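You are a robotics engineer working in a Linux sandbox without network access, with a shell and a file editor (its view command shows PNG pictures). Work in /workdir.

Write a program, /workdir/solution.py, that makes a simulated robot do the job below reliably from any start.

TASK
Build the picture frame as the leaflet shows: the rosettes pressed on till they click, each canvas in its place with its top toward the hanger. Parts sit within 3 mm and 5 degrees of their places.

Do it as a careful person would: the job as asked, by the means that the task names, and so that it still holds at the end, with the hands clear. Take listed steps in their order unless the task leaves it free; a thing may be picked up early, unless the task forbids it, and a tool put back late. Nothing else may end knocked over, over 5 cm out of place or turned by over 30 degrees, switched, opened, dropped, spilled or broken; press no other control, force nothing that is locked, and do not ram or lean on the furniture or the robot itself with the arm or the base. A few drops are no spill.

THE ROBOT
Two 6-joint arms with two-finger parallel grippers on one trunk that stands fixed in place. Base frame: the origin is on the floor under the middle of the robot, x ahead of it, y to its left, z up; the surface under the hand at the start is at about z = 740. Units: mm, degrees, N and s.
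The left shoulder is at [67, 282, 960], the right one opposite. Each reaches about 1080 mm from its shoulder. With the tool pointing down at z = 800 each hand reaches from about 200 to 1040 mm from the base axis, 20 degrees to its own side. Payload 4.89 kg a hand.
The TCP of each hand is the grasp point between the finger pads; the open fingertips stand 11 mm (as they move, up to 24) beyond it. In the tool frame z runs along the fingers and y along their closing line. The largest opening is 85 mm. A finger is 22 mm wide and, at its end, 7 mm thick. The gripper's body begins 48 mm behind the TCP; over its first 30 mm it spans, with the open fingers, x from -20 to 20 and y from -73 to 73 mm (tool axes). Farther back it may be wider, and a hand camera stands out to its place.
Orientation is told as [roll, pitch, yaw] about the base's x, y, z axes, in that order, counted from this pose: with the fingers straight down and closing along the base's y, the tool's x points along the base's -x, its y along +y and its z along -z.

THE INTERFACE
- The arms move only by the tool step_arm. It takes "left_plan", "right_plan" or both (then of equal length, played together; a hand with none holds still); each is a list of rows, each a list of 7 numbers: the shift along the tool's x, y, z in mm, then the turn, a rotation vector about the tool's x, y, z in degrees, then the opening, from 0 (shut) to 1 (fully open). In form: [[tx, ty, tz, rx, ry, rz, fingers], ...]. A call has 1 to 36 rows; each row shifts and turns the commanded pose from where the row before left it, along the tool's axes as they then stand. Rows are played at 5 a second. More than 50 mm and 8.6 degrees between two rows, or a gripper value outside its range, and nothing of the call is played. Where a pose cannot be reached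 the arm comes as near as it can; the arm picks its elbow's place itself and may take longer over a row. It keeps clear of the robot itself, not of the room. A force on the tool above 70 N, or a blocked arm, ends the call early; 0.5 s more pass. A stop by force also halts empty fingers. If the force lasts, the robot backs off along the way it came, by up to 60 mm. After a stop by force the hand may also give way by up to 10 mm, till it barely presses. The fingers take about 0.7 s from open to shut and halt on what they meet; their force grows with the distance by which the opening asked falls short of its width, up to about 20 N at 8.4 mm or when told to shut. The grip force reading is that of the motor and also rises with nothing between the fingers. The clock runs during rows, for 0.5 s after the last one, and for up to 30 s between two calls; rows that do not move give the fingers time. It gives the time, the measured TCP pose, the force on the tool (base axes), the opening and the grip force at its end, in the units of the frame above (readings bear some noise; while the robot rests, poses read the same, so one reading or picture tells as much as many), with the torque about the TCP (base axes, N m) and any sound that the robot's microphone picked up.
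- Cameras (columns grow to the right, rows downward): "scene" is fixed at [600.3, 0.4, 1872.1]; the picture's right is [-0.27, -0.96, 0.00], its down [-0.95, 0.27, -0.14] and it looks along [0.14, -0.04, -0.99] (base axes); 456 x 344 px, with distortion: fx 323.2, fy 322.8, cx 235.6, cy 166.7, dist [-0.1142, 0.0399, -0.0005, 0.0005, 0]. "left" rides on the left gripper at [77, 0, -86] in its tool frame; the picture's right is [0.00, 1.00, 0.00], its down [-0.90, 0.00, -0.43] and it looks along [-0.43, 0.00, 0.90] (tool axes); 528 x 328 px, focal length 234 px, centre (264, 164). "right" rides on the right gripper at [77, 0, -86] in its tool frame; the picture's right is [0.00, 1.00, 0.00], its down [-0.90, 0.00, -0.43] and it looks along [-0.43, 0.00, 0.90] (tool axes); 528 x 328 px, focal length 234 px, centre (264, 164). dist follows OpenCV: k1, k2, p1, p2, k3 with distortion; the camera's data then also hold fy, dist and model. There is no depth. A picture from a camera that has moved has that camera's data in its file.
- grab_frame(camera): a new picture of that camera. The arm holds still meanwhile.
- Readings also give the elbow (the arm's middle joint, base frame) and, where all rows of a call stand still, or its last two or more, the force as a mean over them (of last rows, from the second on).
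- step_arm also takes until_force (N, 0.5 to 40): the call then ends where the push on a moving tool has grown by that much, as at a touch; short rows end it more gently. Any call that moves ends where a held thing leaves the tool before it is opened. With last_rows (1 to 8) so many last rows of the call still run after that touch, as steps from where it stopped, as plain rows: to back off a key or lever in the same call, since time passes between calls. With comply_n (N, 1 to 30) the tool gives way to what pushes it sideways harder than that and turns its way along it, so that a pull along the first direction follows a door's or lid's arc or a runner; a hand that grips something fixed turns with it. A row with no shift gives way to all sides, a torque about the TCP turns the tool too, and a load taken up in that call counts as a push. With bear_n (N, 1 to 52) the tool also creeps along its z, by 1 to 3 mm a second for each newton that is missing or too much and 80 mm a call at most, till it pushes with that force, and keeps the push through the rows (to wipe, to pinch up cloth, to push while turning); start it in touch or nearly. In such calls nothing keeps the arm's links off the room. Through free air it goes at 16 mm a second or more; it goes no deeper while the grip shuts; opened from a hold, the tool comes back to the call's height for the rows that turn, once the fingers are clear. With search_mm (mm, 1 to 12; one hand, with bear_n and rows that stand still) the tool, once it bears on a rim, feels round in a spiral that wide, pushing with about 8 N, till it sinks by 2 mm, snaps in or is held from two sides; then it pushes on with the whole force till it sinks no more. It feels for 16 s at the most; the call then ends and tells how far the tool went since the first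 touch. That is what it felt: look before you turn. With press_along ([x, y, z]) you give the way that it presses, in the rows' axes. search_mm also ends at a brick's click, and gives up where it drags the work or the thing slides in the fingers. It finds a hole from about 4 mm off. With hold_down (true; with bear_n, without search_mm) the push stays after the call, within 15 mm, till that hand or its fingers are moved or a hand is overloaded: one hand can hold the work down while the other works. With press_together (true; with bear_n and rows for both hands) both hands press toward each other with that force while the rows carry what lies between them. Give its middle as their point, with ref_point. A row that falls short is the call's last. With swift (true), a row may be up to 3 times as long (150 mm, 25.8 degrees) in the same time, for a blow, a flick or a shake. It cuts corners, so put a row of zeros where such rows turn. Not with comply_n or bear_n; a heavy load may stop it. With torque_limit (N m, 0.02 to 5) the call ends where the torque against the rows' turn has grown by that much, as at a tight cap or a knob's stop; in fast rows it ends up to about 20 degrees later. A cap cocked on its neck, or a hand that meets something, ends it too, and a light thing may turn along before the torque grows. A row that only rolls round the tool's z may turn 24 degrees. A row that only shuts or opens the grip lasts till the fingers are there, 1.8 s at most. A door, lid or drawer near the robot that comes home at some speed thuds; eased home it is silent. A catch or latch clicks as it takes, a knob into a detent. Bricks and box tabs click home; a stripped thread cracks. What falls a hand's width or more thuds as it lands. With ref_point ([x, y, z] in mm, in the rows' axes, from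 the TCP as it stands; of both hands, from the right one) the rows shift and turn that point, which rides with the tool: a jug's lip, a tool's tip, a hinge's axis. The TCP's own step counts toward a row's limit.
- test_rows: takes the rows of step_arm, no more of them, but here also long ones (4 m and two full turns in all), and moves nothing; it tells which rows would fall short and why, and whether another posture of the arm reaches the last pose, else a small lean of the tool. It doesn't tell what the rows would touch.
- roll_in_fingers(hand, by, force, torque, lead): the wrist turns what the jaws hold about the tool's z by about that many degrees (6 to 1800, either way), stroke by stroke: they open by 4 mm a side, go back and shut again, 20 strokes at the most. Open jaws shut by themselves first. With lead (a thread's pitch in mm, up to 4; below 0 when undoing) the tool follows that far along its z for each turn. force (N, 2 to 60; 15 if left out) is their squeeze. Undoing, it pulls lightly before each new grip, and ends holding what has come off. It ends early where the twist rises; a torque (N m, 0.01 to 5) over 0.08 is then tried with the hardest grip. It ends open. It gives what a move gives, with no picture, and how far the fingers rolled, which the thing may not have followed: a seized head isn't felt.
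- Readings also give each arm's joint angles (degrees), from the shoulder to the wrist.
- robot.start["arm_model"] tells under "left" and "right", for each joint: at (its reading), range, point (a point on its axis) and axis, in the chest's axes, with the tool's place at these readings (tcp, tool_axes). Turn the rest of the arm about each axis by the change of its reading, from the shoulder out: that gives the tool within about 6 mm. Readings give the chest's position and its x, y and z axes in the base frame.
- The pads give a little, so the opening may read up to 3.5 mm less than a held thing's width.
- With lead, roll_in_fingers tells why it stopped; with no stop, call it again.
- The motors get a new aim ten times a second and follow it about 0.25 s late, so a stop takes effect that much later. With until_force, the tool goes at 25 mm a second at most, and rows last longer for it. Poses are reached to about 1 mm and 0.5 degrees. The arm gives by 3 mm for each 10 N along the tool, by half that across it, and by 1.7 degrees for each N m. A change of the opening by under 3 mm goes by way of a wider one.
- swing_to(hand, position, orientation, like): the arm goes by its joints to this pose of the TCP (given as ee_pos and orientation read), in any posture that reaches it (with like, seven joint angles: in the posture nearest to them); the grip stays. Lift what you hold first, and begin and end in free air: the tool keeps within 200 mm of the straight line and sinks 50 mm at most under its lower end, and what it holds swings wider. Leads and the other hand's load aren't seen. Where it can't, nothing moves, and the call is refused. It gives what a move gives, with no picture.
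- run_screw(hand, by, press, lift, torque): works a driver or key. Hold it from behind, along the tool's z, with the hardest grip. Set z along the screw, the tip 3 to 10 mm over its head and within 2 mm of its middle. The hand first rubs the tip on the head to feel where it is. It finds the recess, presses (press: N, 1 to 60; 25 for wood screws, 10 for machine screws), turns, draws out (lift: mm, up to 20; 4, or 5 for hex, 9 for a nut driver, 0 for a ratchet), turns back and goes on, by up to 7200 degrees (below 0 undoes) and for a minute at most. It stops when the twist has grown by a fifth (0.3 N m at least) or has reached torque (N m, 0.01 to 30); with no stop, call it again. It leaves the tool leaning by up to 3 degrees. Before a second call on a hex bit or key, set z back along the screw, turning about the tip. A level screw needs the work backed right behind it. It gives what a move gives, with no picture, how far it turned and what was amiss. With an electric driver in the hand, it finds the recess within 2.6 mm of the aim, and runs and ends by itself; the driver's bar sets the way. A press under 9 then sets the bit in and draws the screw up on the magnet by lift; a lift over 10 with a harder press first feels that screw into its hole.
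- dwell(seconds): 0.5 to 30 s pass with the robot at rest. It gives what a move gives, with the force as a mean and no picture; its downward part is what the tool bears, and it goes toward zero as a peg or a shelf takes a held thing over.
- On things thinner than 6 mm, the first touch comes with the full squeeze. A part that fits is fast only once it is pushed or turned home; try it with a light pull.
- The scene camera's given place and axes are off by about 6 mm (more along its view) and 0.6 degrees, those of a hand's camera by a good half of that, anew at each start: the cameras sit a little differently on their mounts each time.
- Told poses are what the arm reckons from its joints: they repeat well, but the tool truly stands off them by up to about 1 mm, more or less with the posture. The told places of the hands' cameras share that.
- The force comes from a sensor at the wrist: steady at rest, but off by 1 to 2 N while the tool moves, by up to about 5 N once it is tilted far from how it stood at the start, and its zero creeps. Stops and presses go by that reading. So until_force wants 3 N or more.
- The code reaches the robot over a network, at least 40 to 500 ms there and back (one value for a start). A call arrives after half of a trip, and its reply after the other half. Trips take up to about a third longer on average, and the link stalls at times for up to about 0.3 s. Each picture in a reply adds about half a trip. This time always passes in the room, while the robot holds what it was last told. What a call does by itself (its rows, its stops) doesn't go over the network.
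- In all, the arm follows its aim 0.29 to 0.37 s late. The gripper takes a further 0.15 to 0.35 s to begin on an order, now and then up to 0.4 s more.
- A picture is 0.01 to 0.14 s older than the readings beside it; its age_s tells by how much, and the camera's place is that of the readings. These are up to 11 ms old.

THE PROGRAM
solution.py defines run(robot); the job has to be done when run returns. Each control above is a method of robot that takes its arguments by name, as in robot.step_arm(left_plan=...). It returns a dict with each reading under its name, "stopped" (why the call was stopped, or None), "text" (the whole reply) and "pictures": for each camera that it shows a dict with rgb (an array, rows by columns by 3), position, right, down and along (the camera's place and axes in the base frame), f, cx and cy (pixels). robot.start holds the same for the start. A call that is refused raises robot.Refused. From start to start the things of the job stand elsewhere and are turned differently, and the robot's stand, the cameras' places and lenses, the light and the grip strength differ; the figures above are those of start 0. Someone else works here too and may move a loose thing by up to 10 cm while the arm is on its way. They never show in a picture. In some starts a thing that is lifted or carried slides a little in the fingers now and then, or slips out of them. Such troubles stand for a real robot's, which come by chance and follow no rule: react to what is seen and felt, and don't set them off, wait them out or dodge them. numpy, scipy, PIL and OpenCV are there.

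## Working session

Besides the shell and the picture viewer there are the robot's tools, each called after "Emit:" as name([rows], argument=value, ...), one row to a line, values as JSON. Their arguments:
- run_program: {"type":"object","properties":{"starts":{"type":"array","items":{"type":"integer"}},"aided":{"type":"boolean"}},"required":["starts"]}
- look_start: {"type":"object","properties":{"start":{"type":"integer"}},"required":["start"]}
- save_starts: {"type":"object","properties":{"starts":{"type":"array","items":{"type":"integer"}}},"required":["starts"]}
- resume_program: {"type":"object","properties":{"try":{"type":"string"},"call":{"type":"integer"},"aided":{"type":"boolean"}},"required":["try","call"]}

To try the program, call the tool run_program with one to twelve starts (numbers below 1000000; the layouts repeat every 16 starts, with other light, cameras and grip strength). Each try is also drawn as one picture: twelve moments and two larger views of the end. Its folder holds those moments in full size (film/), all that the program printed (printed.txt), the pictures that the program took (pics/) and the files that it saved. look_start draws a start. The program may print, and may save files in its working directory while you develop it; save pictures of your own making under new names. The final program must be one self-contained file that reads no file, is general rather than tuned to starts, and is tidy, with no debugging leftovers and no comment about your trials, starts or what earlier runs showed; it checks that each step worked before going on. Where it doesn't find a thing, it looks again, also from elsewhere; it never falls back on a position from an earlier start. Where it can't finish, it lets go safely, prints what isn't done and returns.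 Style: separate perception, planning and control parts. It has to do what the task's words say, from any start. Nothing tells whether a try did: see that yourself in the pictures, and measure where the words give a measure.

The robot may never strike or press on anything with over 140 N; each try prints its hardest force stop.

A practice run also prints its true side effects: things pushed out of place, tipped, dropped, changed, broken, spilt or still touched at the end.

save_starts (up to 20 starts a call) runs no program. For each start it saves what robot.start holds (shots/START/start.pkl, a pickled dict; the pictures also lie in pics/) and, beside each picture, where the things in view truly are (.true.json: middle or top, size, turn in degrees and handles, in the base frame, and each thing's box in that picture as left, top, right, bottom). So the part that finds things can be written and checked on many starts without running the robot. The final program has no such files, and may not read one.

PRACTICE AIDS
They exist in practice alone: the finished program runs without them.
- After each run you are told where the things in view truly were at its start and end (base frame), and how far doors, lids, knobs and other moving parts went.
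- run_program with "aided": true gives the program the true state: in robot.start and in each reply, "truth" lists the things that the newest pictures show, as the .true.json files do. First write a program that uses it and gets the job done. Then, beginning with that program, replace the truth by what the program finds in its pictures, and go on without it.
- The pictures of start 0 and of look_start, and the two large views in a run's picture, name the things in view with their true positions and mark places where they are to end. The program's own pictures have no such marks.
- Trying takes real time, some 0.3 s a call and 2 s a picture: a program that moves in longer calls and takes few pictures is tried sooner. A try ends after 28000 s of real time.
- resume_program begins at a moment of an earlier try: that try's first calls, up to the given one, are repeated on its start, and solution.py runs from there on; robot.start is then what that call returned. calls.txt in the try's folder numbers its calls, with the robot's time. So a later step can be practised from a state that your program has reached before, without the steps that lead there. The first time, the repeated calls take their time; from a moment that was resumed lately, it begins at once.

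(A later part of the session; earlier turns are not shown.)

```bash
cd /workdir && cat src/b_kit.py src/e_control.py
```

```text
# ======================================================================================
# The kit: its parts and where the leaflet puts them
# ======================================================================================
# A part's own frame lies in the middle of its underside, x along its length. The y axis of
# the board points to the hanger, and that of a canvas to the top of its picture.

TABLE_Z = 740.0
BOARD_TOP, PAD_TOP, PEG_TOP = 7.55, 10.3, 29.0
PEG_X, PEG_Y = 127.55, 67.7
CELL_X, CELL_Y = 79.7, 29.85
RAIL_HALF_WIDTH, RAIL_HEIGHT = 11.55, 13.7
DIVIDER_HALF_WIDTH, DIVIDER_HEIGHT, NOTCH_HALF_WIDTH = 4.0, 12.65, 4.55
CANVAS_HEIGHT, CANVAS_RELEASE = 17.4, 3.2
HANGER = (0.0, 97.0, 4.0)
PEGS = list(itertools.product((-PEG_X, PEG_X), (-PEG_Y, PEG_Y)))
CELLS = list(itertools.product((-CELL_X, 0.0, CELL_X), (-CELL_Y, CELL_Y)))

GREEN, WOOD, PAD, BROWN = (135, 170, 130), (187, 171, 109), (53, 56, 44), (105, 72, 39)
GOLD, WHITE, HOLE = (155, 124, 28), (194, 196, 164), (35, 22, 12)

#MOTIFS#


def motif_picture(name):
    """The picture on a canvas as an array whose rows run along its y axis."""
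    palette, *rows = MOTIFS[name].split()
    colours = np.frombuffer(bytes.fromhex(palette), np.uint8).reshape(-1, 3)
    digits = np.array([int(digit, 16) for digit in "".join(rows)])
    return colours[digits.reshape(20, 28)[::-1]].astype(np.float32)


@dataclass(eq=False)
class Kind:
    """What is known about one sort of part."""
    name: str
    shape: Shape
    size: tuple             # length, width, height
    symmetry: float = 180   # the smallest turn that leaves it the same
    grips: tuple = ()       # where to hold it: (shift along x, yaw of the tool, width between the pads)
    tip_height: float = 4.5  # of the fingertips over its underside
    landmarks: tuple = ()   # points that fix it lengthwise; the hand's camera must see one of them
    motif: str = None
    entry_height: float = RAIL_HEIGHT  # over its seat, from where it may touch pegs or walls
    release_height: float = 0.0  # over its seat, where the fingers have no room to take it all the way
    mounted: tuple = ()     # (shape, pose) of what has been fitted to it
    righted: "Kind" = None  # if this is a part on its side or back: what it is after one turn toward upright
    stance: np.ndarray = field(default_factory=pose)    # the frame of the upright part in this one

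    @property
    def upright(self):
        return self.righted.upright if self.righted else self


def make_board():
    shape = Shape(3.0)
    shape.block((-139.12, -79.3, 0), (139.12, 79.3, BOARD_TOP))
    for x, y in CELLS:
        shape.block((x - 35, y - 25, BOARD_TOP), (x + 35, y + 25, PAD_TOP), crease=False)
    for x, y in PEGS:
        shape.lathe((x, y), [(3, BOARD_TOP), (3, PEG_TOP - 2), (1.8, PEG_TOP)], 12)
        shape.solids.append(((x - 2.1, y - 2.1, BOARD_TOP), (x + 2.1, y + 2.1, PEG_TOP)))
    shape.patches = [(WOOD, 0, 0, 139.12, 79.3)] + [(PAD, x, y, 35, 25) for x, y in CELLS]
    return Kind("board", shape, (278.3, 158.6, BOARD_TOP))


def make_rail(name, hole, lap_below, shifts):
    end, body = hole + 12.0, hole - 12.55
    w, h, lap = RAIL_HALF_WIDTH, RAIL_HEIGHT, 6.5 if lap_below else 7.4
    shape = Shape()
    if lap_below:
        right = [(end, 0), (end, lap), (body, lap), (body, h)]
    else:
        right = [(body, 0), (body, lap), (end, lap), (end, h)]
    shape.prism(right + [(-x, z) for x, z in reversed(right)], -w, w)
    shape.solids = [((-body, -w, 0), (body, w, h)),
                    ((-end, -w, 0 if lap_below else lap), (end, w, lap if lap_below else h))]
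    face = lap if lap_below else h
    shape.patches = [(BROWN, 0, 0, end, w)]
    for side in (-1, 1):
        shape.hole(side * hole, face, UP)
        shape.hole(side * hole, 0 if lap_below else lap, -UP)
        for border in (-1, 1):
            y = side * 8.03 + border * 0.88
            shape.marking([(-body, y, h + 0.3), (body, y, h + 0.3)], warm_side=-border)
        shape.patches += [(GOLD, 0, side * 8, body, 1.0), (HOLE, side * hole, 0, 3.5, None)]
    grips = tuple((x, yaw, 2 * w) for x in shifts for yaw in (0, 180))
    return Kind(name, shape, (2 * end, 2 * w, h), grips=grips, landmarks=((-hole, 0, face), (hole, 0, face)),
                entry_height=PEG_TOP - BOARD_TOP - (0 if lap_below else lap))


def make_divider(name, end, notches, open_above, shifts):
    w, h, n = DIVIDER_HALF_WIDTH, DIVIDER_HEIGHT, NOTCH_HALF_WIDTH
    rim = h if open_above else 0
    floor = 5.8 if open_above else h - 5.8
    cut = [point for x in notches for point in ((x - n, rim), (x - n, floor), (x + n, floor), (x + n, rim))]
    shape = Shape(2.0)
    if open_above:
        shape.prism([(-end, 0), (end, 0), (end, h)] + cut[::-1] + [(-end, h)], -w, w)
    else:
        shape.prism([(-end, 0)] + cut + [(end, 0), (end, h), (-end, h)], -w, w)
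    stops = [-end] + [x + side * n for x in notches for side in (-1, 1)] + [end]
    shape.solids = [((a, -w, 0), (b, w, h)) for a, b in zip(stops[::2], stops[1::2])]
    shape.solids.append(((-end, -w, 0 if open_above else floor), (end, w, floor if open_above else h)))
    marks = [-end, end] + (list(notches) if open_above else [])
    shape.patches = [(WHITE, 0, 0, end, w + 1)]
    grips = tuple((x, yaw, 2 * w) for x in shifts for yaw in (0, 180))
    return Kind(name, shape, (2 * end, 2 * w, h), grips=grips, landmarks=tuple((x, 0, h) for x in marks))


def rosette_shape(lobes):
    shape, core = Shape(), 11.0 / (1 + lobes / 2)
    shape.lathe((0, 0), [(core, 0), (core, 8.6), (core - 2.2, 11.0)], 32, lobes, creases=(1,))
    shape.hole(0, 0, -UP, 2.9)
    shape.solids = [((-10, -4, 0), (10, 4, 8.5)), ((-4, -10, 0), (4, 10, 8.5)),
                    ((-7.2, -7.2, 0), (7.2, 7.2, 8.5)), ((-3, -3, 0), (3, 3, 13.4))]
    shape.patches = [(GOLD, 0, 0, 12, None)]
    return shape


def make_rosette():
    return Kind("rosette", rosette_shape(0.098), (22.8, 22.8, 8.6), symmetry=45,
                grips=tuple((0, yaw, 22.3) for yaw in range(0, 360, 45)), tip_height=2.2,
                entry_height=PEG_TOP - BOARD_TOP - RAIL_HEIGHT)


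def make_canvas(motif):
    shape = Shape(2.0)
    shape.block((-35, -25, 0), (35, 25, CANVAS_HEIGHT))
    shape.patches, shape.picture = [(WHITE, 0, 0, 36, 26)], motif_picture(motif)
    grips = tuple((0, yaw, 70.0 if yaw % 180 else 50.0) for yaw in range(0, 360, 90))
    return Kind(motif + " canvas", shape, (70, 50, CANVAS_HEIGHT), symmetry=360, grips=grips, tip_height=9.0,
                motif=motif, release_height=CANVAS_RELEASE)


def make_overturned(righted, name, rotation):
    """A part that has fallen on another face, as a kind of its own."""
    kind = righted.upright
    shape = rosette_shape(0) if kind is ROSETTE else kind.shape
    points = shape.edges[0] @ rotation.T
    low, high = points.min(0), points.max(0)
    stance = pose((*-(low + high)[:2] / 2, -low[2]), rotation)
    shape, width = shape.moved(stance), high[1] - low[1]
    if kind is ROSETTE:
        shape.solids, width = [apply(stance, (0, 0, 5.5)) + np.outer((-1, 1), (3.5, 8, 3.5))], kind.grips[0][2]
    grips = tuple((x, yaw, width) for x, yaw, _ in kind.grips if yaw % 180 == 0)
    return Kind(f"{kind.name} on its {name}", shape, tuple(high - low), symmetry=360, grips=grips, tip_height=1.5,
                righted=righted, stance=stance)


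@cache
def stances_of(kind):
    """The ways in which a part of that kind can come to lie, upright first."""
    if kind.motif:
        return (kind,)
    axis, to_side, to_back = ("y", 84, 156) if kind is ROSETTE else ("x", 90, 180)
    side = make_overturned(kind, "side", turn(axis, to_side))
    return kind, side, make_overturned(side, "back", turn(axis, to_back))


BOARD = make_board()
LONG_RAIL = make_rail("long rail", PEG_X, True, (0, -25, 25, -40, 40, -50, 50, -60, 60, -75, 75, -95, 95))
SHORT_RAIL = make_rail("short rail", PEG_Y, False, (0, -20, 20, -40, 40))
ROSETTE = make_rosette()
LONG_DIVIDER = make_divider("long divider", 114.85, (-CELL_X / 2, CELL_X / 2), True, (0, -20, 20, -65, 65, -95, 95))
SHORT_DIVIDER = make_divider("short divider", 54.9, (0,), False, (0, -21, 21, -28, 28, -40, 40))
CANVASES = {motif: make_canvas(motif) for motif in MOTIFS}


@dataclass(eq=False)
class Slot:
    """A place on the board, in the board's frame, and the kind of part that belongs there."""
    kind: Kind
    seat: np.ndarray
    label: str


def canvas_slots(motifs, y):
    return [Slot(CANVASES[motif], level(x, y, PAD_TOP), motif + " canvas")
            for motif, x in zip(motifs, (-CELL_X, 0, CELL_X))]


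SIDES, ENDS = {-1: "left", 1: "right"}, {-1: "bottom", 1: "top"}
STEPS = [
    [Slot(LONG_RAIL, level(0, s * PEG_Y, BOARD_TOP), f"{ENDS[s]} rail") for s in ENDS],
    [Slot(SHORT_RAIL, level(s * PEG_X, 0, BOARD_TOP, 90), f"{SIDES[s]} rail") for s in SIDES],
    [Slot(ROSETTE, level(s * PEG_X, e * PEG_Y, BOARD_TOP + RAIL_HEIGHT), f"{ENDS[e]} {SIDES[s]} rosette")
     for s in SIDES for e in ENDS],
    [Slot(LONG_DIVIDER, level(0, 0, BOARD_TOP), "long divider")],
    [Slot(SHORT_DIVIDER, level(s * CELL_X / 2, 0, BOARD_TOP, 90), f"{SIDES[s]} short divider") for s in SIDES],
    canvas_slots(("hill", "palm", "sunflower"), CELL_Y) + canvas_slots(("harbour", "cat", "poppy"), -CELL_Y),
]
SLOTS = [slot for step in STEPS for slot in step]
SPINE = next(slot for slot in SLOTS if slot.kind is LONG_DIVIDER)


@dataclass(eq=False)
class Part:
    """One loose thing, where it was last seen."""
    kind: Kind
    place: np.ndarray
    score: float = 1.0
    doubtful: bool = True   # whether it may have fallen over, until it has been looked at closely

    @property
    def is_stray(self):
        """Whether it does not simply lie upright on the table."""
        return self.kind.righted is not None or self.place[2, 3] > TABLE_Z + 1 or tilt_of(self.place) > 1


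# --------------------------------------------------------------------------------------
# The hand
# --------------------------------------------------------------------------------------

MAX_OPENING = 85.0
FINGER_HALF_WIDTH, FINGER_THICKNESS = 11.0, 7.0
CAMERA_MOUNT = pose((76.8, 0, -85.75), turn("y", -25.486) @ turn("z", 90))


def finger_length(gap):
    """How far the fingertips stand beyond the TCP."""
    return float(np.interp(gap, [0, 26, 42, 56, 71, 85], [24.1, 24.0, 22.5, 20.1, 16.4, 11.4]))


def hand_boxes(gap):
    """The gripper's body and fingers in the tool frame."""
    tip, inner = finger_length(gap), gap / 2
    finger = [((-FINGER_HALF_WIDTH, inner, tip - 40), (FINGER_HALF_WIDTH, inner + FINGER_THICKNESS, tip)),
              ((-8, inner, tip - 40), (8, inner + 13, tip - 15)),
              ((-14, inner, tip - 58), (14, inner + 28, tip - 38)),
              ((-20, inner, -90), (20, inner + 40, tip - 53))]
    mirrored = [((low[0], -high[1], low[2]), (high[0], -low[1], high[2])) for low, high in finger]
    return np.array([((-20, -45, -130), (20, 45, -59))] + finger + mirrored, float)


# ======================================================================================
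# Control
# ======================================================================================

class Setback(Exception):
    """A step did not work, but the job can go on after a fresh look."""


class FrameLost(Setback):
    """The frame does not show where it was thought to be."""


@dataclass
class Load:
    """What a hand holds."""
    kind: Kind
    held: np.ndarray    # its pose in the tool frame
    width: float        # between the pads

    @classmethod
    def taken(cls, kind, grip, place):
        """The load once the pads have centred and straightened a part at that place in the tool frame."""
        pinched = np.array([apply(grip.held, (0, 0, finger_length(grip.width)))[0], 0, kind.size[2] / 2])
        middle = apply(place, pinched) * (1, 0, 1)
        return cls(kind, pose(middle, grip.held[:3, :3].T) @ pose(-pinched), grip.width)

    @property
    def pinch(self):
        """The point of its underside below the pads, in its own frame."""
        return apply(inverse(self.held), (0, 0, finger_length(self.width) - 4)) * (1, 1, 0)


class Hand:
    """Moves one arm and takes the pictures of its camera."""
    ROWS_PER_CALL = 36

    def __init__(self, robot, name):
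        self.robot, self.name = robot, name
        self.arm = Arm(name, robot.start)
        self.camera = Camera(CAMERA_MOUNT)
        self.reading = robot.start
        self.opening = MAX_OPENING
        self.load = None
        self.clicked = False

    @property
    def tool(self):
        angles = Rotation.from_euler("xyz", self.reading[self.name + "_orientation"], degrees=True)
        return pose(self.reading[self.name + "_ee_pos"], angles.as_matrix() @ TOOL_DOWN)

    @property
    def gap(self):
        return self.reading[self.name + "_finger_gap"]

    @property
    def force(self):
        return np.array(self.reading[self.name + "_force"])

    @property
    def outline(self):
        """Points round the hand and its load, in the tool frame."""
        if self.load is None:
            return hand_points(round(self.opening))
        return np.vstack([hand_points(self.load.width), apply(self.load.held, self.load.kind.shape.corners)])

    @property
    def is_holding(self):
        return self.load is not None and -4 < self.gap - self.load.width < 3

    def check_load(self):
        if not self.is_holding:
            raise Setback(f"the {self.load.kind.name} has left the fingers")

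    def listen(self, reply):
        self.reading = {**self.reading, **reply}
        self.clicked |= "snap" in reply["text"] or "click" in reply["text"]
        return reply

    def look(self):
        picture = self.listen(self.robot.grab_frame(camera=self.name))["pictures"][self.name]
        return View(picture, self.camera, self.tool[:3, 3], self.load.width if self.is_holding else self.gap)

    def play(self, rows, **options):
        """Plays rows of shifts and turns. Returns why they were stopped, or None."""
        plan = [[*map(float, row), self.opening / MAX_OPENING] for row in rows]
        for first in range(0, len(plan), self.ROWS_PER_CALL):
            rows_of_call = {self.name + "_plan": plan[first:first + self.ROWS_PER_CALL]}
            stopped = self.listen(self.robot.step_arm(**rows_of_call, **options))["stopped"]
            if stopped:
                return stopped
        return None

    def follow(self, tools, stride=35.0, swing=7.0, **options):
        """Goes through the poses in rows of at most stride mm and swing degrees."""
        rows, last = [], self.tool
        for tool in tools:
            way = untwist(inverse(last) @ tool)
            count = int(np.ceil(max(np.linalg.norm(way[:3]) / stride, np.linalg.norm(way[3:]) / swing) - 1e-3))
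            stops = [twist(way * i / max(count, 1)) for i in range(count + 1)]
            rows += [untwist(inverse(a) @ b) for a, b in zip(stops, stops[1:])]
            last = tool if count else last
        return self.play(rows or [np.zeros(6)], **options)

    def travel(self, goal, opening=None):
        """Goes to a pose over the parts. The fingers take the new opening on the way."""
        if opening is not None:
            self.opening = opening
        stopped = self.follow(route(self.arm, self.tool, goal, self.outline))
        if stopped:
            raise Setback(f"the {self.name} arm was stopped: {stopped}")

    def rise(self, least=0.0):
        """Goes straight up until it is over the parts."""
        height = max(least, CARRY_HEIGHT - apply(self.tool, self.outline)[:, 2].min())
        if height > 0:
            self.follow([raised(self.tool, min(height, 5)), raised(self.tool, height)], stride=14)

    def set_opening(self, opening):
        self.opening = float(np.clip(opening, 0, MAX_OPENING))
        self.play([np.zeros(6)])

    def let_go(self, slack):
        self.set_opening(self.load.width + slack)
        self.load = None
        self.rise(30)

    def back_off(self):
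        """Opens and draws back along its fingers."""
        self.load = None
        self.set_opening(self.gap + WIDE_SLACK)
        self.follow([self.tool @ pose((0, 0, -MEETING_RUN))], stride=14)

    def lower(self, height, force=4.0, stride=1.2):
        """Goes straight down to that height of the TCP. Returns whether it got there without a touch."""
        return not self.follow([raised(self.tool, height - self.tool[2, 3])], stride=stride, until_force=force)

    def bear_down(self, rows, force, **options):
        self.play(rows, bear_n=force, press_along=[float(v) for v in -self.tool[2, :3]], **options)

    def feel_for_pegs(self):
        """Bears down and feels round in a spiral until the load sinks in."""
        self.bear_down([np.zeros(6)] * 4, 10, search_mm=4)

    def slide_across(self, shift):
        """Bears down lightly and slides a bar across its length, so that it can drop into a groove."""
        rows = [np.r_[share * shift * self.load.held[:3, 1], 0, 0, 0] for share in (0, 0.2, 0.2, 0.2, 0.2, 0.2, 0)]
        self.bear_down(rows, 3.5)
        self.follow([raised(self.tool, 1.2)])

    def miss(self, goal):
        """How the middle of the load stands off where it would at the goal, and its ends by its yaw."""
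        now, wanted = self.tool @ self.load.held, goal @ self.load.held
        swing = np.radians(wrap(yaw_of(now) - yaw_of(wanted)))
        return now[:3, 3] - wanted[:3, 3], abs(swing) * self.load.kind.size[0] / 2

    def settle(self, goal, play):
        """Works the load onto its goal. The joints stick, so each try swings those that have to move."""
        for attempt in range(7):
            shift, swing = self.miss(goal)
            tolerance = 0.15 + 0.3 * play + 0.04 * attempt
            if swing > tolerance:
                aim = self.tool @ twist(untwist(inverse(self.tool) @ goal) * 0.8)
                loosen = twist((0, 0, 0, 0, 0, 1.2))
            elif np.hypot(*shift[:2]) + swing / 2 > 1.1 * tolerance:
                aim, loosen = pose(-0.6 * shift) @ self.tool, pose()
            else:
                return
            self.follow([pose((0, 1.5, 3)) @ aim @ loosen, raised(aim, 1.5), aim])


class Hands:
    """Both hands. One of them works while the other waits out of its way."""

    def __init__(self, robot):
        self.left, self.right = Hand(robot, "left"), Hand(robot, "right")
        self.active = self.left

    def __iter__(self):
        return iter((self.left, self.right))

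    def use(self, name):
        self.active = getattr(self, name)
        for hand in self:
            if hand is not self.active and distance(hand.tool, hand.arm.rest) > 20:
                hand.travel(hand.arm.rest, MAX_OPENING)
        return self.active

    def hand_over(self, plan):
        """Passes the load of the active hand to the other one, which is the active hand from then on."""
        giver, taker, grip = self.active, getattr(self, plan.taker.name), plan.grip
        giver.travel(plan.place @ inverse(giver.load.held))
        giver.check_load()
        goal = plan.righted_place @ grip.held
        taker.travel(goal @ pose((0, 0, -MEETING_RUN)), grip.width + 2 * WIDE_SLACK)
        if not taker.follow([goal], stride=5, until_force=8):
            taker.set_opening(0)
            taker.load = Load(giver.load.kind.righted, inverse(grip.held), grip.width)
        if not taker.is_holding:
            taker.back_off()
            raise Setback(f"the {taker.name} hand did not get the {giver.load.kind.name}")
        giver.back_off()
        return self.use(taker.name)

    def park(self):
        for hand in self:
            hand.rise()
            hand.opening = MAX_OPENING
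            hand.follow(route(hand.arm, hand.tool, hand.arm.rest, hand.outline))
```

```bash
cd /workdir && sed -n 1,420p src/c_perception.py
```

```text
# ======================================================================================
# Perception
# ======================================================================================

GAMMA = 2.2
EDGE_TOLERANCE = 0.6    # by how many mm an edge may lie off and still count
WARMTH = np.array([1, 1, -1], np.float32)


@dataclass
class Camera:
    """What has been learnt about one hand camera."""
    mount: np.ndarray               # its pose in the tool frame
    table_colour: np.ndarray = None

    def tints_of(self, colours):
        """The tints that it shows for things of these colours, the brightest of which may dazzle it."""
        return tints(np.minimum((colours + 12) * (self.table_colour + 12) / np.add(GREEN, 12) - 12, 255),
                     self.table_colour)


def sample(image, pixels, interpolation=cv2.INTER_LINEAR):
    return cv2.remap(image, np.asarray(pixels, np.float32), None, interpolation, borderMode=cv2.BORDER_REPLICATE)


def recent_property(method):
    """A property that is remembered for the last few objects only, to spare memory."""
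    return property(lru_cache(maxsize=4)(method))


class View:
    """A picture of a hand camera with the state of that hand."""
    DIRECTIONS = 12

    def __init__(self, picture, camera, tool_position, gap):
        axes = Rotation.from_matrix(np.c_[picture["right"], picture["down"], picture["along"]]).as_matrix()
        self.tool = pose(tool_position, axes @ CAMERA_MOUNT[:3, :3].T)
        self.camera, self.gap = camera, gap
        self.rgb = picture["rgb"]
        self.focal = picture["f"]
        self.centre = np.array([picture["cx"], picture["cy"]]) - 0.5
        self.size = np.array(self.rgb.shape[1::-1])

    @property
    def eye(self):
        return self.tool @ self.camera.mount

    @recent_property
    def smooth(self):
        return cv2.GaussianBlur(self.rgb.astype(np.float32), (0, 0), 0.7)

    @cached_property
    def exposure(self):
        return np.clip(np.percentile(self.smooth[..., 1], 80) / 170, 0.5, 1.2)

    @recent_property
    def light_gradients(self):
        """Gradients of the linear light, across and down. In these, blur does not shift an edge."""
        light = cv2.GaussianBlur((self.rgb.astype(np.float32) / 255) ** GAMMA, (0, 0), 0.7)
        return cv2.Scharr(light, -1, 1, 0) / 32, cv2.Scharr(light, -1, 0, 1) / 32

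    @recent_property
    def gain(self):
        """Turns a step of linear light into one of grey levels, alike for dim and bright pictures."""
        grey = np.maximum(cv2.GaussianBlur(self.smooth, (0, 0), 2.0), 40) / 255
        return (255 / GAMMA / grey ** (GAMMA - 1) / self.exposure).astype(np.float32)

    @recent_property
    def edge_maps(self):
        """For each direction of an edge's normal, how much every pixel looks like such an edge.

        The value is negative where the colours grow colder in that direction.
        """
        across, down = (cv2.Scharr(self.smooth, -1, *order) / (32 * self.exposure) for order in ((1, 0), (0, 1)))
        xx, xy, yy = (across * across).sum(2), (across * down).sum(2), (down * down).sum(2)
        warmer_across, warmer_down = across @ WARMTH, down @ WARMTH
        maps = np.empty((self.DIRECTIONS, *xx.shape), np.float16)
        for index, angle in enumerate(np.arange(self.DIRECTIONS) * np.pi / self.DIRECTIONS):
            c, s = np.float32(np.cos(angle)), np.float32(np.sin(angle))
            normal = np.sqrt(np.maximum(xx * c * c + 2 * xy * c * s + yy * s * s, 0))
            along = np.sqrt(np.maximum(xx + yy - normal ** 2, 0))
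            strength = np.maximum(normal - along, 0)
            maps[index] = np.copysign(strength / (strength + 10), warmer_across * c + warmer_down * s)
        return maps

    def project(self, points, eye=None):
        local = apply(inverse(self.eye if eye is None else eye), points)
        return local[..., :2] / np.maximum(local[..., 2:], 1) * self.focal + self.centre

    def sees(self, points, occluders=(), border=5):
        """Which points lie in the picture, hidden neither by the hand nor by a (shape, pose) given."""
        pixels = self.project(points)
        seen = ((pixels > border) & (pixels < self.size - 1 - border)).all(1)
        screens = [(hand_boxes(self.gap + 2.2), self.tool, 1.5)] + [(s.boxes, place, 0.8) for s, place in occluders]
        for boxes, place, margin in screens:
            back, left = inverse(place), np.flatnonzero(seen)
            seen[left] = ~rays_blocked(apply(back, self.eye[:3, 3]), apply(back, points[left]), boxes, margin)
        return seen

    def free_pixels(self):
        """A mask of the picture without its rim and without the hand."""
        free = np.zeros(self.size[::-1], np.uint8)
        free[2:-2, 2:-2] = 1
        for low, high in hand_boxes(self.gap):
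            corners = apply(self.tool, corners_of([(low - 2, high + 2)]))
            corners = corners[apply(inverse(self.eye), corners)[:, 2] > 5]
            cv2.fillConvexPoly(free, cv2.convexHull(self.project(corners).astype(np.int32)), 0)
        return free

    def visible_edges(self, shape, place, occluders):
        """Points and tangents (base frame) and warm sides of the edges of a body that show in this picture."""
        points, tangents, normals, other_normals, creases, warm_sides = shape.edges
        eye = apply(inverse(place), self.eye[:3, 3])
        front, other_front = ((n * (eye - points)).sum(1) > 0 for n in (normals, other_normals))
        index = np.flatnonzero((front != other_front) | (front & creases))
        index = index[~rays_blocked(eye, points[index], shape.boxes, -0.15)]
        index = index[self.sees(apply(place, points[index]), occluders)]
        return apply(place, points[index]), tangents[index] @ place[:3, :3].T, warm_sides[index]


class Outline:
    """The edges that a group of bodies should show in one view, and where the picture has them."""

    def __init__(self, view, bodies, occluders=()):
        self.view = view
        found = [view.visible_edges(shape, place, [*occluders, *bodies[:i], *bodies[i + 1:]])
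                 for i, (shape, place) in enumerate(bodies)]
        self.points, tangents, self.warm_sides = (np.concatenate(column) for column in zip(*found))
        self.pixels = view.project(self.points)
        along = view.project(self.points + 0.3 * tangents) - self.pixels
        self.along = along / (np.linalg.norm(along, axis=1, keepdims=True) + 1e-9)
        self.normals = self.along[:, ::-1] * (1, -1)
        self.scale = view.focal / apply(inverse(view.eye), self.points)[:, 2]

    def flow(self, frame):
        """How the points move in the picture for each of the six small motions in that frame."""
        steps = [frame @ twist(0.05 * unit) @ inverse(frame) for unit in np.eye(6)]
        return np.stack([(self.view.project(apply(step, self.points)) - self.pixels) / 0.05 for step in steps], 2)

    def jacobian(self, frame):
        return np.einsum("ki,kij->kj", self.normals, self.flow(frame))

    def edgeness(self, index, shifts):
        """How much the picture looks like their edge at some of the points, after each of many shifts (px)."""
        pixels = self.pixels[index, :, None].astype(np.float32) + shifts
        u, v = (np.clip(np.rint(pixels[:, i]).astype(np.int32), 0, self.view.size[i] - 1) for i in (0, 1))
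        angle = np.arctan2(self.normals[index, 1], self.normals[index, 0])
        half_turns, direction = np.divmod(np.rint(angle / np.pi * View.DIRECTIONS).astype(int), View.DIRECTIONS)
        found = self.view.edge_maps[direction[:, None], v, u].astype(np.float32)
        wrong_way = found * (self.warm_sides[index] * (-1.0) ** half_turns).astype(np.float32)[:, None] < 0
        return np.where(wrong_way, 0, abs(found))

    def measure(self, reach):
        """Offset (px) along the normal to the best edge within reach, and its strength."""
        offsets = np.arange(-reach - 1, reach + 1.01, 0.25)
        line = self.pixels[:, None] + offsets[:, None] * self.normals[:, None]
        slope = sum(sample(gradient, line + k * self.along[:, None], cv2.INTER_CUBIC) * weight[:, None, None]
                    for k in (-1, 0, 1) for gradient, weight in zip(self.view.light_gradients, self.normals.T)) / 3
        size = np.linalg.norm(slope * sample(self.view.gain, self.pixels[:, None]), axis=2)
        peaks = np.zeros_like(size)
        peaks[:, 2:-2] = size[:, 2:-2] * ((size[:, 2:-2] >= size[:, 1:-3]) & (size[:, 2:-2] > size[:, 3:-1]))
        peaks[slope @ WARMTH * self.warm_sides[:, None] < 0] = 0
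        rows = np.arange(len(size))
        best = (peaks * np.exp(-0.5 * (offsets / reach) ** 2)).argmax(1)
        strength = peaks[rows, best]
        best = np.clip(best, 2, len(offsets) - 3)
        before, peak, after = (size[rows, best + k] for k in (-2, 0, 2))
        fraction = np.clip((before - after) / (2 * (before - 2 * peak + after) - 1e-9), -0.5, 0.5)
        return offsets[best] + 0.5 * fraction, strength


@dataclass
class Fit:
    """A rigid correction of where some bodies were thought to be."""
    motion: np.ndarray
    support: float              # share of their edges that the pictures confirm, in the worst direction
    spread: np.ndarray = None   # standard errors in the frame of the fit


def shifted(bodies, motion):
    return [(shape, motion @ place) for shape, place in bodies]


def edge_weights(residuals, strength, noise):
    return np.clip((strength - 2) / 12, 0, 1) / (1 + (residuals / (2 * noise)) ** 2) / noise ** 2 / 3


def search_motion(outlines, frame, ranges):
    """The motion within the ranges that lays the outlines best on the edges of their pictures."""
    free = np.flatnonzero(ranges)
    flows = [outline.flow(frame)[..., free] for outline in outlines]
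    across = [np.einsum("ki,kij->kj", o.normals, flow) ** 2 for o, flow in zip(outlines, flows)]
    total = np.vstack(across).sum(0) + 1e-9
    speed = np.sqrt((np.vstack(across) ** 2).sum(0) / total)
    counts = np.maximum(np.asarray(ranges)[free] * speed / 1.3, 1)
    counts *= min(1.0, (12000 / np.prod(2 * counts + 1)) ** (1 / len(free)))
    axes = [np.linspace(-1, 1, 2 * max(1, round(count)) + 1) for count in counts]
    shares = np.array(list(itertools.product(*axes)), np.float32)
    grid = shares * np.asarray(ranges, np.float32)[free]
    score = -0.02 * len(free) * (shares ** 2).mean(1)
    stride = max(1, sum(len(o.points) for o in outlines) // 300)
    for outline, flow, squares in zip(outlines, flows, across):
        index = np.arange(0, len(flow), stride)
        for batch in np.array_split(index, len(index) // 30 + 1):
            found = outline.edgeness(batch, flow[batch].astype(np.float32) @ grid.T)
            score += stride * (squares[batch] / total).sum(1).astype(np.float32) @ found
    best = np.zeros(6)
    best[free] = grid[score.argmax()]
    return best


def fit_bodies(views, bodies, frame, ranges, spreads, occluders=()):
    """Moves a rigid group of (shape, pose) onto the pictures' edges.

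    ranges says how far to search, and spreads how far it is likely to be off, for the three shifts
    and the three turns in the given frame.
    """
    def trace(vector):
        motion = frame @ twist(vector) @ inverse(frame)
        outlines = [Outline(view, shifted(bodies, motion), occluders) for view in views]
        return motion, [outline for outline in outlines if len(outline.points) > 5]

    vector = np.zeros(6)
    motion, outlines = trace(vector)
    if outlines and np.any(ranges):
        vector = search_motion(outlines, frame, ranges)
    stiffness = np.diag(1 / np.square(spreads))
    for reach in (3.5, 2.5, 1.5, 1.5):
        motion, outlines = trace(vector)
        if not outlines:
            return Fit(np.eye(4), 0.0, np.asarray(spreads, float))
        jacobian = np.vstack([outline.jacobian(motion @ frame) for outline in outlines])
        offsets, strength = np.hstack([outline.measure(reach) for outline in outlines])
        step = np.zeros(6)
        for _ in range(4):
            weights = edge_weights(offsets - jacobian @ step, strength, max(0.3, reach / 5))
            hessian = jacobian.T @ (jacobian * weights[:, None]) + stiffness
            step = np.linalg.solve(hessian, jacobian.T @ (weights * offsets) - stiffness @ vector)
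        vector = untwist(twist(vector) @ twist(step))
    scale = np.concatenate([outline.scale for outline in outlines])
    confirmed = (abs(offsets - jacobian @ step) < np.maximum(0.9, EDGE_TOLERANCE * scale)) & (strength > 3.5)
    squares = jacobian[:, np.asarray(spreads) >= 1.5] ** 2 + scale[:, None] ** 2 / len(scale)
    support = min([confirmed.mean(), *(confirmed @ squares / squares.sum(0))])
    return Fit(frame @ twist(vector) @ inverse(frame), support, np.sqrt(np.diag(np.linalg.inv(hessian))))


def fit_lying(views, part, occluders=(), shift=6.0, swing=6.0, slide=0.0):
    """Refines a loose part in the plane that it lies in. Returns its pose and the support for it."""
    swing = min(swing, np.degrees(1.5 * shift / (part.kind.size[0] / 2)))
    if part.kind is ROSETTE:
        swing = ROSETTE.symmetry / 2
    fit = fit_bodies(views, [(part.kind.shape, part.place)], part.place, (max(shift, slide), shift, 0, 0, 0, swing),
                     (10, 10, 0.6, 0.02, 0.02, 30), occluders)
    moved = inverse(part.place) @ fit.motion @ part.place
    return part.place @ level(*moved[:2, 3], 0, yaw_of(moved)), fit.support


def sighting_slope(kind, held, width):
    """How aslant the hand's camera sees the best landmark of a held bar; infinite if it sees none well."""
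    if not kind.landmarks:
        return 0.0
    points = apply(held, kind.landmarks)
    local, nudged = (apply(inverse(CAMERA_MOUNT), p) for p in (points, points + held[:3, 0]))
    rays, nudged_rays = local[:, :2] / local[:, 2:], nudged[:, :2] / nudged[:, 2:]
    seen = ((abs(rays) < (1.0, 0.62)).all(1) & (np.linalg.norm(nudged_rays - rays, axis=1) > 1 / 215)
            & ~rays_blocked(CAMERA_MOUNT[:3, 3], points, hand_boxes(width), 1))
    sights = apply(inverse(held), CAMERA_MOUNT[:3, 3]) - kind.landmarks
    return np.where(seen, abs(sights[:, 0] / sights[:, 2]), np.inf).min()


def fit_held(view, kind, held, doubt, occluders=()):
    """Refines the pose of a part in the tool frame. It can only have slid and swung between the pads.

    With a doubt of zero it is taken to have kept its depth and pitch, which one picture shows least well.
    """
    place = view.tool @ held
    closing = view.tool[:3, 1]
    along = np.cross(closing, place[:3, 2])
    along /= np.linalg.norm(along)
    pinch = apply(view.tool, (0, 0, finger_length(view.gap) - 4))
    frame = pose(pinch, np.c_[along, closing, np.cross(along, closing)])
    slide = max(doubt, 1) * np.isfinite(sighting_slope(kind, held, view.gap))
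    pitch = 0 if kind is ROSETTE else doubt * min(6.0, np.degrees(8 / kind.size[0]))
    ranges = (2.5 * slide, 0, 2.5 * doubt, 0, pitch, 0)
    spreads = (2 * slide + 0.02, 0.7, 0.12 + 1.5 * doubt, 0.3, 0.12 + pitch / 2, 5 if kind is ROSETTE else 0.7)
    fit = fit_bodies([view], [(kind.shape, place)], frame, ranges, spreads, occluders)
    return inverse(view.tool) @ fit.motion @ place, fit.support


def track_held(view, kind, held, keen, occluders=()):
    """The pose of a part in the fingers and its support. If not keen, only a plain slide is believed."""
    firm, firm_support = fit_held(view, kind, held, 0, occluders)
    if firm_support > 0.7 and (kind is ROSETTE or not keen):
        return firm, firm_support
    fits = []
    for doubt in (1, 2) if kind is ROSETTE else (1, 2, 4):
        loose, support = fit_held(view, kind, held, doubt, occluders)
        unlikeliness = np.linalg.norm((loose - firm)[:3, 3]) if kind is ROSETTE else doubt - 1
        fits.append((loose, support - 0.03 * unlikeliness))
        if support > 0.75:
            break
    loose, support = max(fits, key=lambda fit: fit[1])
    slide = abs(apply(inverse(firm) @ loose, kind.shape.corners) - kind.shape.corners).max()
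    if support > max(firm_support + 0.15, 0.5) or keen and slide > 2.5 and support > max(firm_support - 0.05, 0.5):
        return loose, support
    return firm, firm_support


def fit_frame(views, bodies, occluders=(), shift=4.0):
    """Refines the pose of the board, the first of the bodies, together with those that are on it."""
    board = bodies[0][1]
    frame = pose(np.r_[np.mean([view.tool[:2, 3] for view in views], 0), TABLE_Z])
    flat = level(*board[:2, 3], TABLE_Z, yaw_of(board))
    fit = fit_bodies(views, shifted(bodies, flat @ inverse(board)), frame, (shift, shift, 1.2, 0, 0, shift / 3),
                     (4, 4, 0.3, 0.03, 0.03, 2), occluders)
    return fit.motion @ flat, fit.support


def fit_fitted(views, kind, place, occluders, play=2.0):
    """Refines a part that lies flat in its slot, within so many mm of a pose."""
    swing = ROSETTE.symmetry / 2 if kind is ROSETTE else np.degrees(1.5 * play / kind.size[0])
    ranges = np.array((play, play, 0, 0, 0, swing)) * (play > 1)
    fit = fit_bodies(views, [(kind.shape, place)], place, ranges, (play, play, 0.02, 0.01, 0.01, swing), occluders)
    return fit.motion @ place, fit.support


def calibrate(views, board):
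    """Finds how a camera sits on its hand from its views of the board. Returns the board's pose or None."""
    camera = views[0].camera
    sightings = []
    for view in views:
        frame = pose(board[:3, 3], view.eye[:3, :3])
        seen = board
        for ranges in ((12, 12, 12, 0, 0, 0), (3, 3, 3, 0, 0, 2)):
            fit = fit_bodies([view], [(BOARD.shape, seen)], frame, ranges, (20, 20, 20, 1, 1, 3))
            seen = fit.motion @ seen
        if fit.support > 0.45:
            sightings.append((view, seen))
    if len(sightings) < 4:
        return None
    relative = [inverse(view.eye) @ seen for view, seen in sightings]

    def misfit(vector):
        mount, place = CAMERA_MOUNT @ twist(vector[:6]), board @ twist(vector[6:])
        errors = [untwist(inverse(place) @ view.tool @ mount @ seen) / (0.2, 0.2, 0.3, 0.12, 0.12, 0.05)
                  for (view, _), seen in zip(sightings, relative)]
        upright = [(place[2, 3] - TABLE_Z) / 0.5, *np.degrees(place[:2, 2]) / 0.05]
        return np.r_[np.ravel(errors), upright, vector[:6] / (4, 4, 4, 0.5, 0.5, 0.5)]

    solution = least_squares(misfit, np.zeros(12), loss="soft_l1")
    if np.sqrt(np.mean(np.minimum(solution.fun ** 2, 100))) > 2.5:
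        return None
    camera.mount = CAMERA_MOUNT @ twist(solution.x[:6])
    place = board @ twist(solution.x[6:])
    return level(*place[:3, 3], yaw_of(place))


# --------------------------------------------------------------------------------------
# Finding things by their colours
# --------------------------------------------------------------------------------------

def tints(colours, table_colour):
    """Brightness, redness and blueness against the table: alike in any light and camera."""
    ratio = np.log((np.asarray(colours, np.float32) + 12) / (np.asarray(table_colour, np.float32) + 12))
    mix = np.array([[0.2, 1.5, 0], [0.3, -1.5, -0.7], [0.1, 0, 0.7]], np.float32)
    return ratio @ mix


def paint(colours, shape, x, y):
    """Paints in the colours that a shape shows from above at points of its own frame."""
    for colour, centre_x, centre_y, half_x, half_y in shape.patches:
        dx, dy = abs(x - centre_x), abs(y - centre_y)
        colours[np.hypot(dx, dy) <= half_x if half_y is None else (dx <= half_x) & (dy <= half_y)] = colour
    if shape.picture is not None:
        inside = (abs(x) < 34.9) & (abs(y) < 24.9)
        colours[inside] = sample(shape.picture, np.dstack([x + 33.75, y + 23.75]) / 2.5)[inside]


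def look_from_above(kind, x, y):
    """The colours that a part on the table shows at a grid of points of its own frame."""
    colours = np.full((*x.shape, 3), GREEN, np.float32)
    for shape, place in ((kind.shape, pose()), *kind.mounted):
        local = apply(inverse(place), np.dstack([x, y, np.zeros_like(x)]))
        paint(colours, shape, local[..., 0], local[..., 1])
    return colours


def likeness(first, second):
    first, second = (a.reshape(-1, 3) - a.reshape(-1, 3).mean(0) for a in (first, second))
    return float((first * second).sum() / (np.linalg.norm(first) * np.linalg.norm(second) + 1e-9))


def motif_match(view, kind, place, occluders=()):
    """How well a canvas' face shows its picture, and the same for what tells its top from its bottom."""
    x, y = np.meshgrid(np.arange(-31.25, 32, 2.5), np.arange(-21.25, 22, 2.5))
    points = apply(place, np.dstack([x, y, np.full_like(x, CANVAS_HEIGHT)]))
    visible = view.sees(points.reshape(-1, 3), occluders, border=1).reshape(x.shape)
    paired = visible & visible[::-1, ::-1]
    if paired.mean() < 0.3:
        return 0.0, 0.0
    blurred = cv2.GaussianBlur(view.smooth, (0, 0), 1.0)
    seen = tints(sample(blurred, view.project(points)), view.camera.table_colour)
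    known = tints(look_from_above(kind, x, y), GREEN)
    even = known + known[::-1, ::-1]
    calm = 1 / (1 + sum(slope ** 2 for slope in np.gradient(even, axis=(0, 1))).sum(2, keepdims=True) / 0.1)
    lopsided = [(calm * (picture - picture[::-1, ::-1]))[paired] for picture in (seen, known)]
    return likeness(seen[visible], known[visible]), likeness(*lopsided)


def hanger_side(views, board):
    """Above zero if the brass ring lies on the board's +y side, below if on the other."""
    angle = np.radians(np.arange(20, 161, 10))
    evidence = []
    for side in (1, -1):
        peaks = []
        for view in views:
            ring = np.stack([np.c_[r * np.cos(angle), side * (HANGER[1] - 10 + r * np.sin(angle)),
                                   np.full(len(angle), HANGER[2])] for r in np.arange(7, 18)])
            points = apply(board, ring)
            if view.sees(points.reshape(-1, 3)).all():
```

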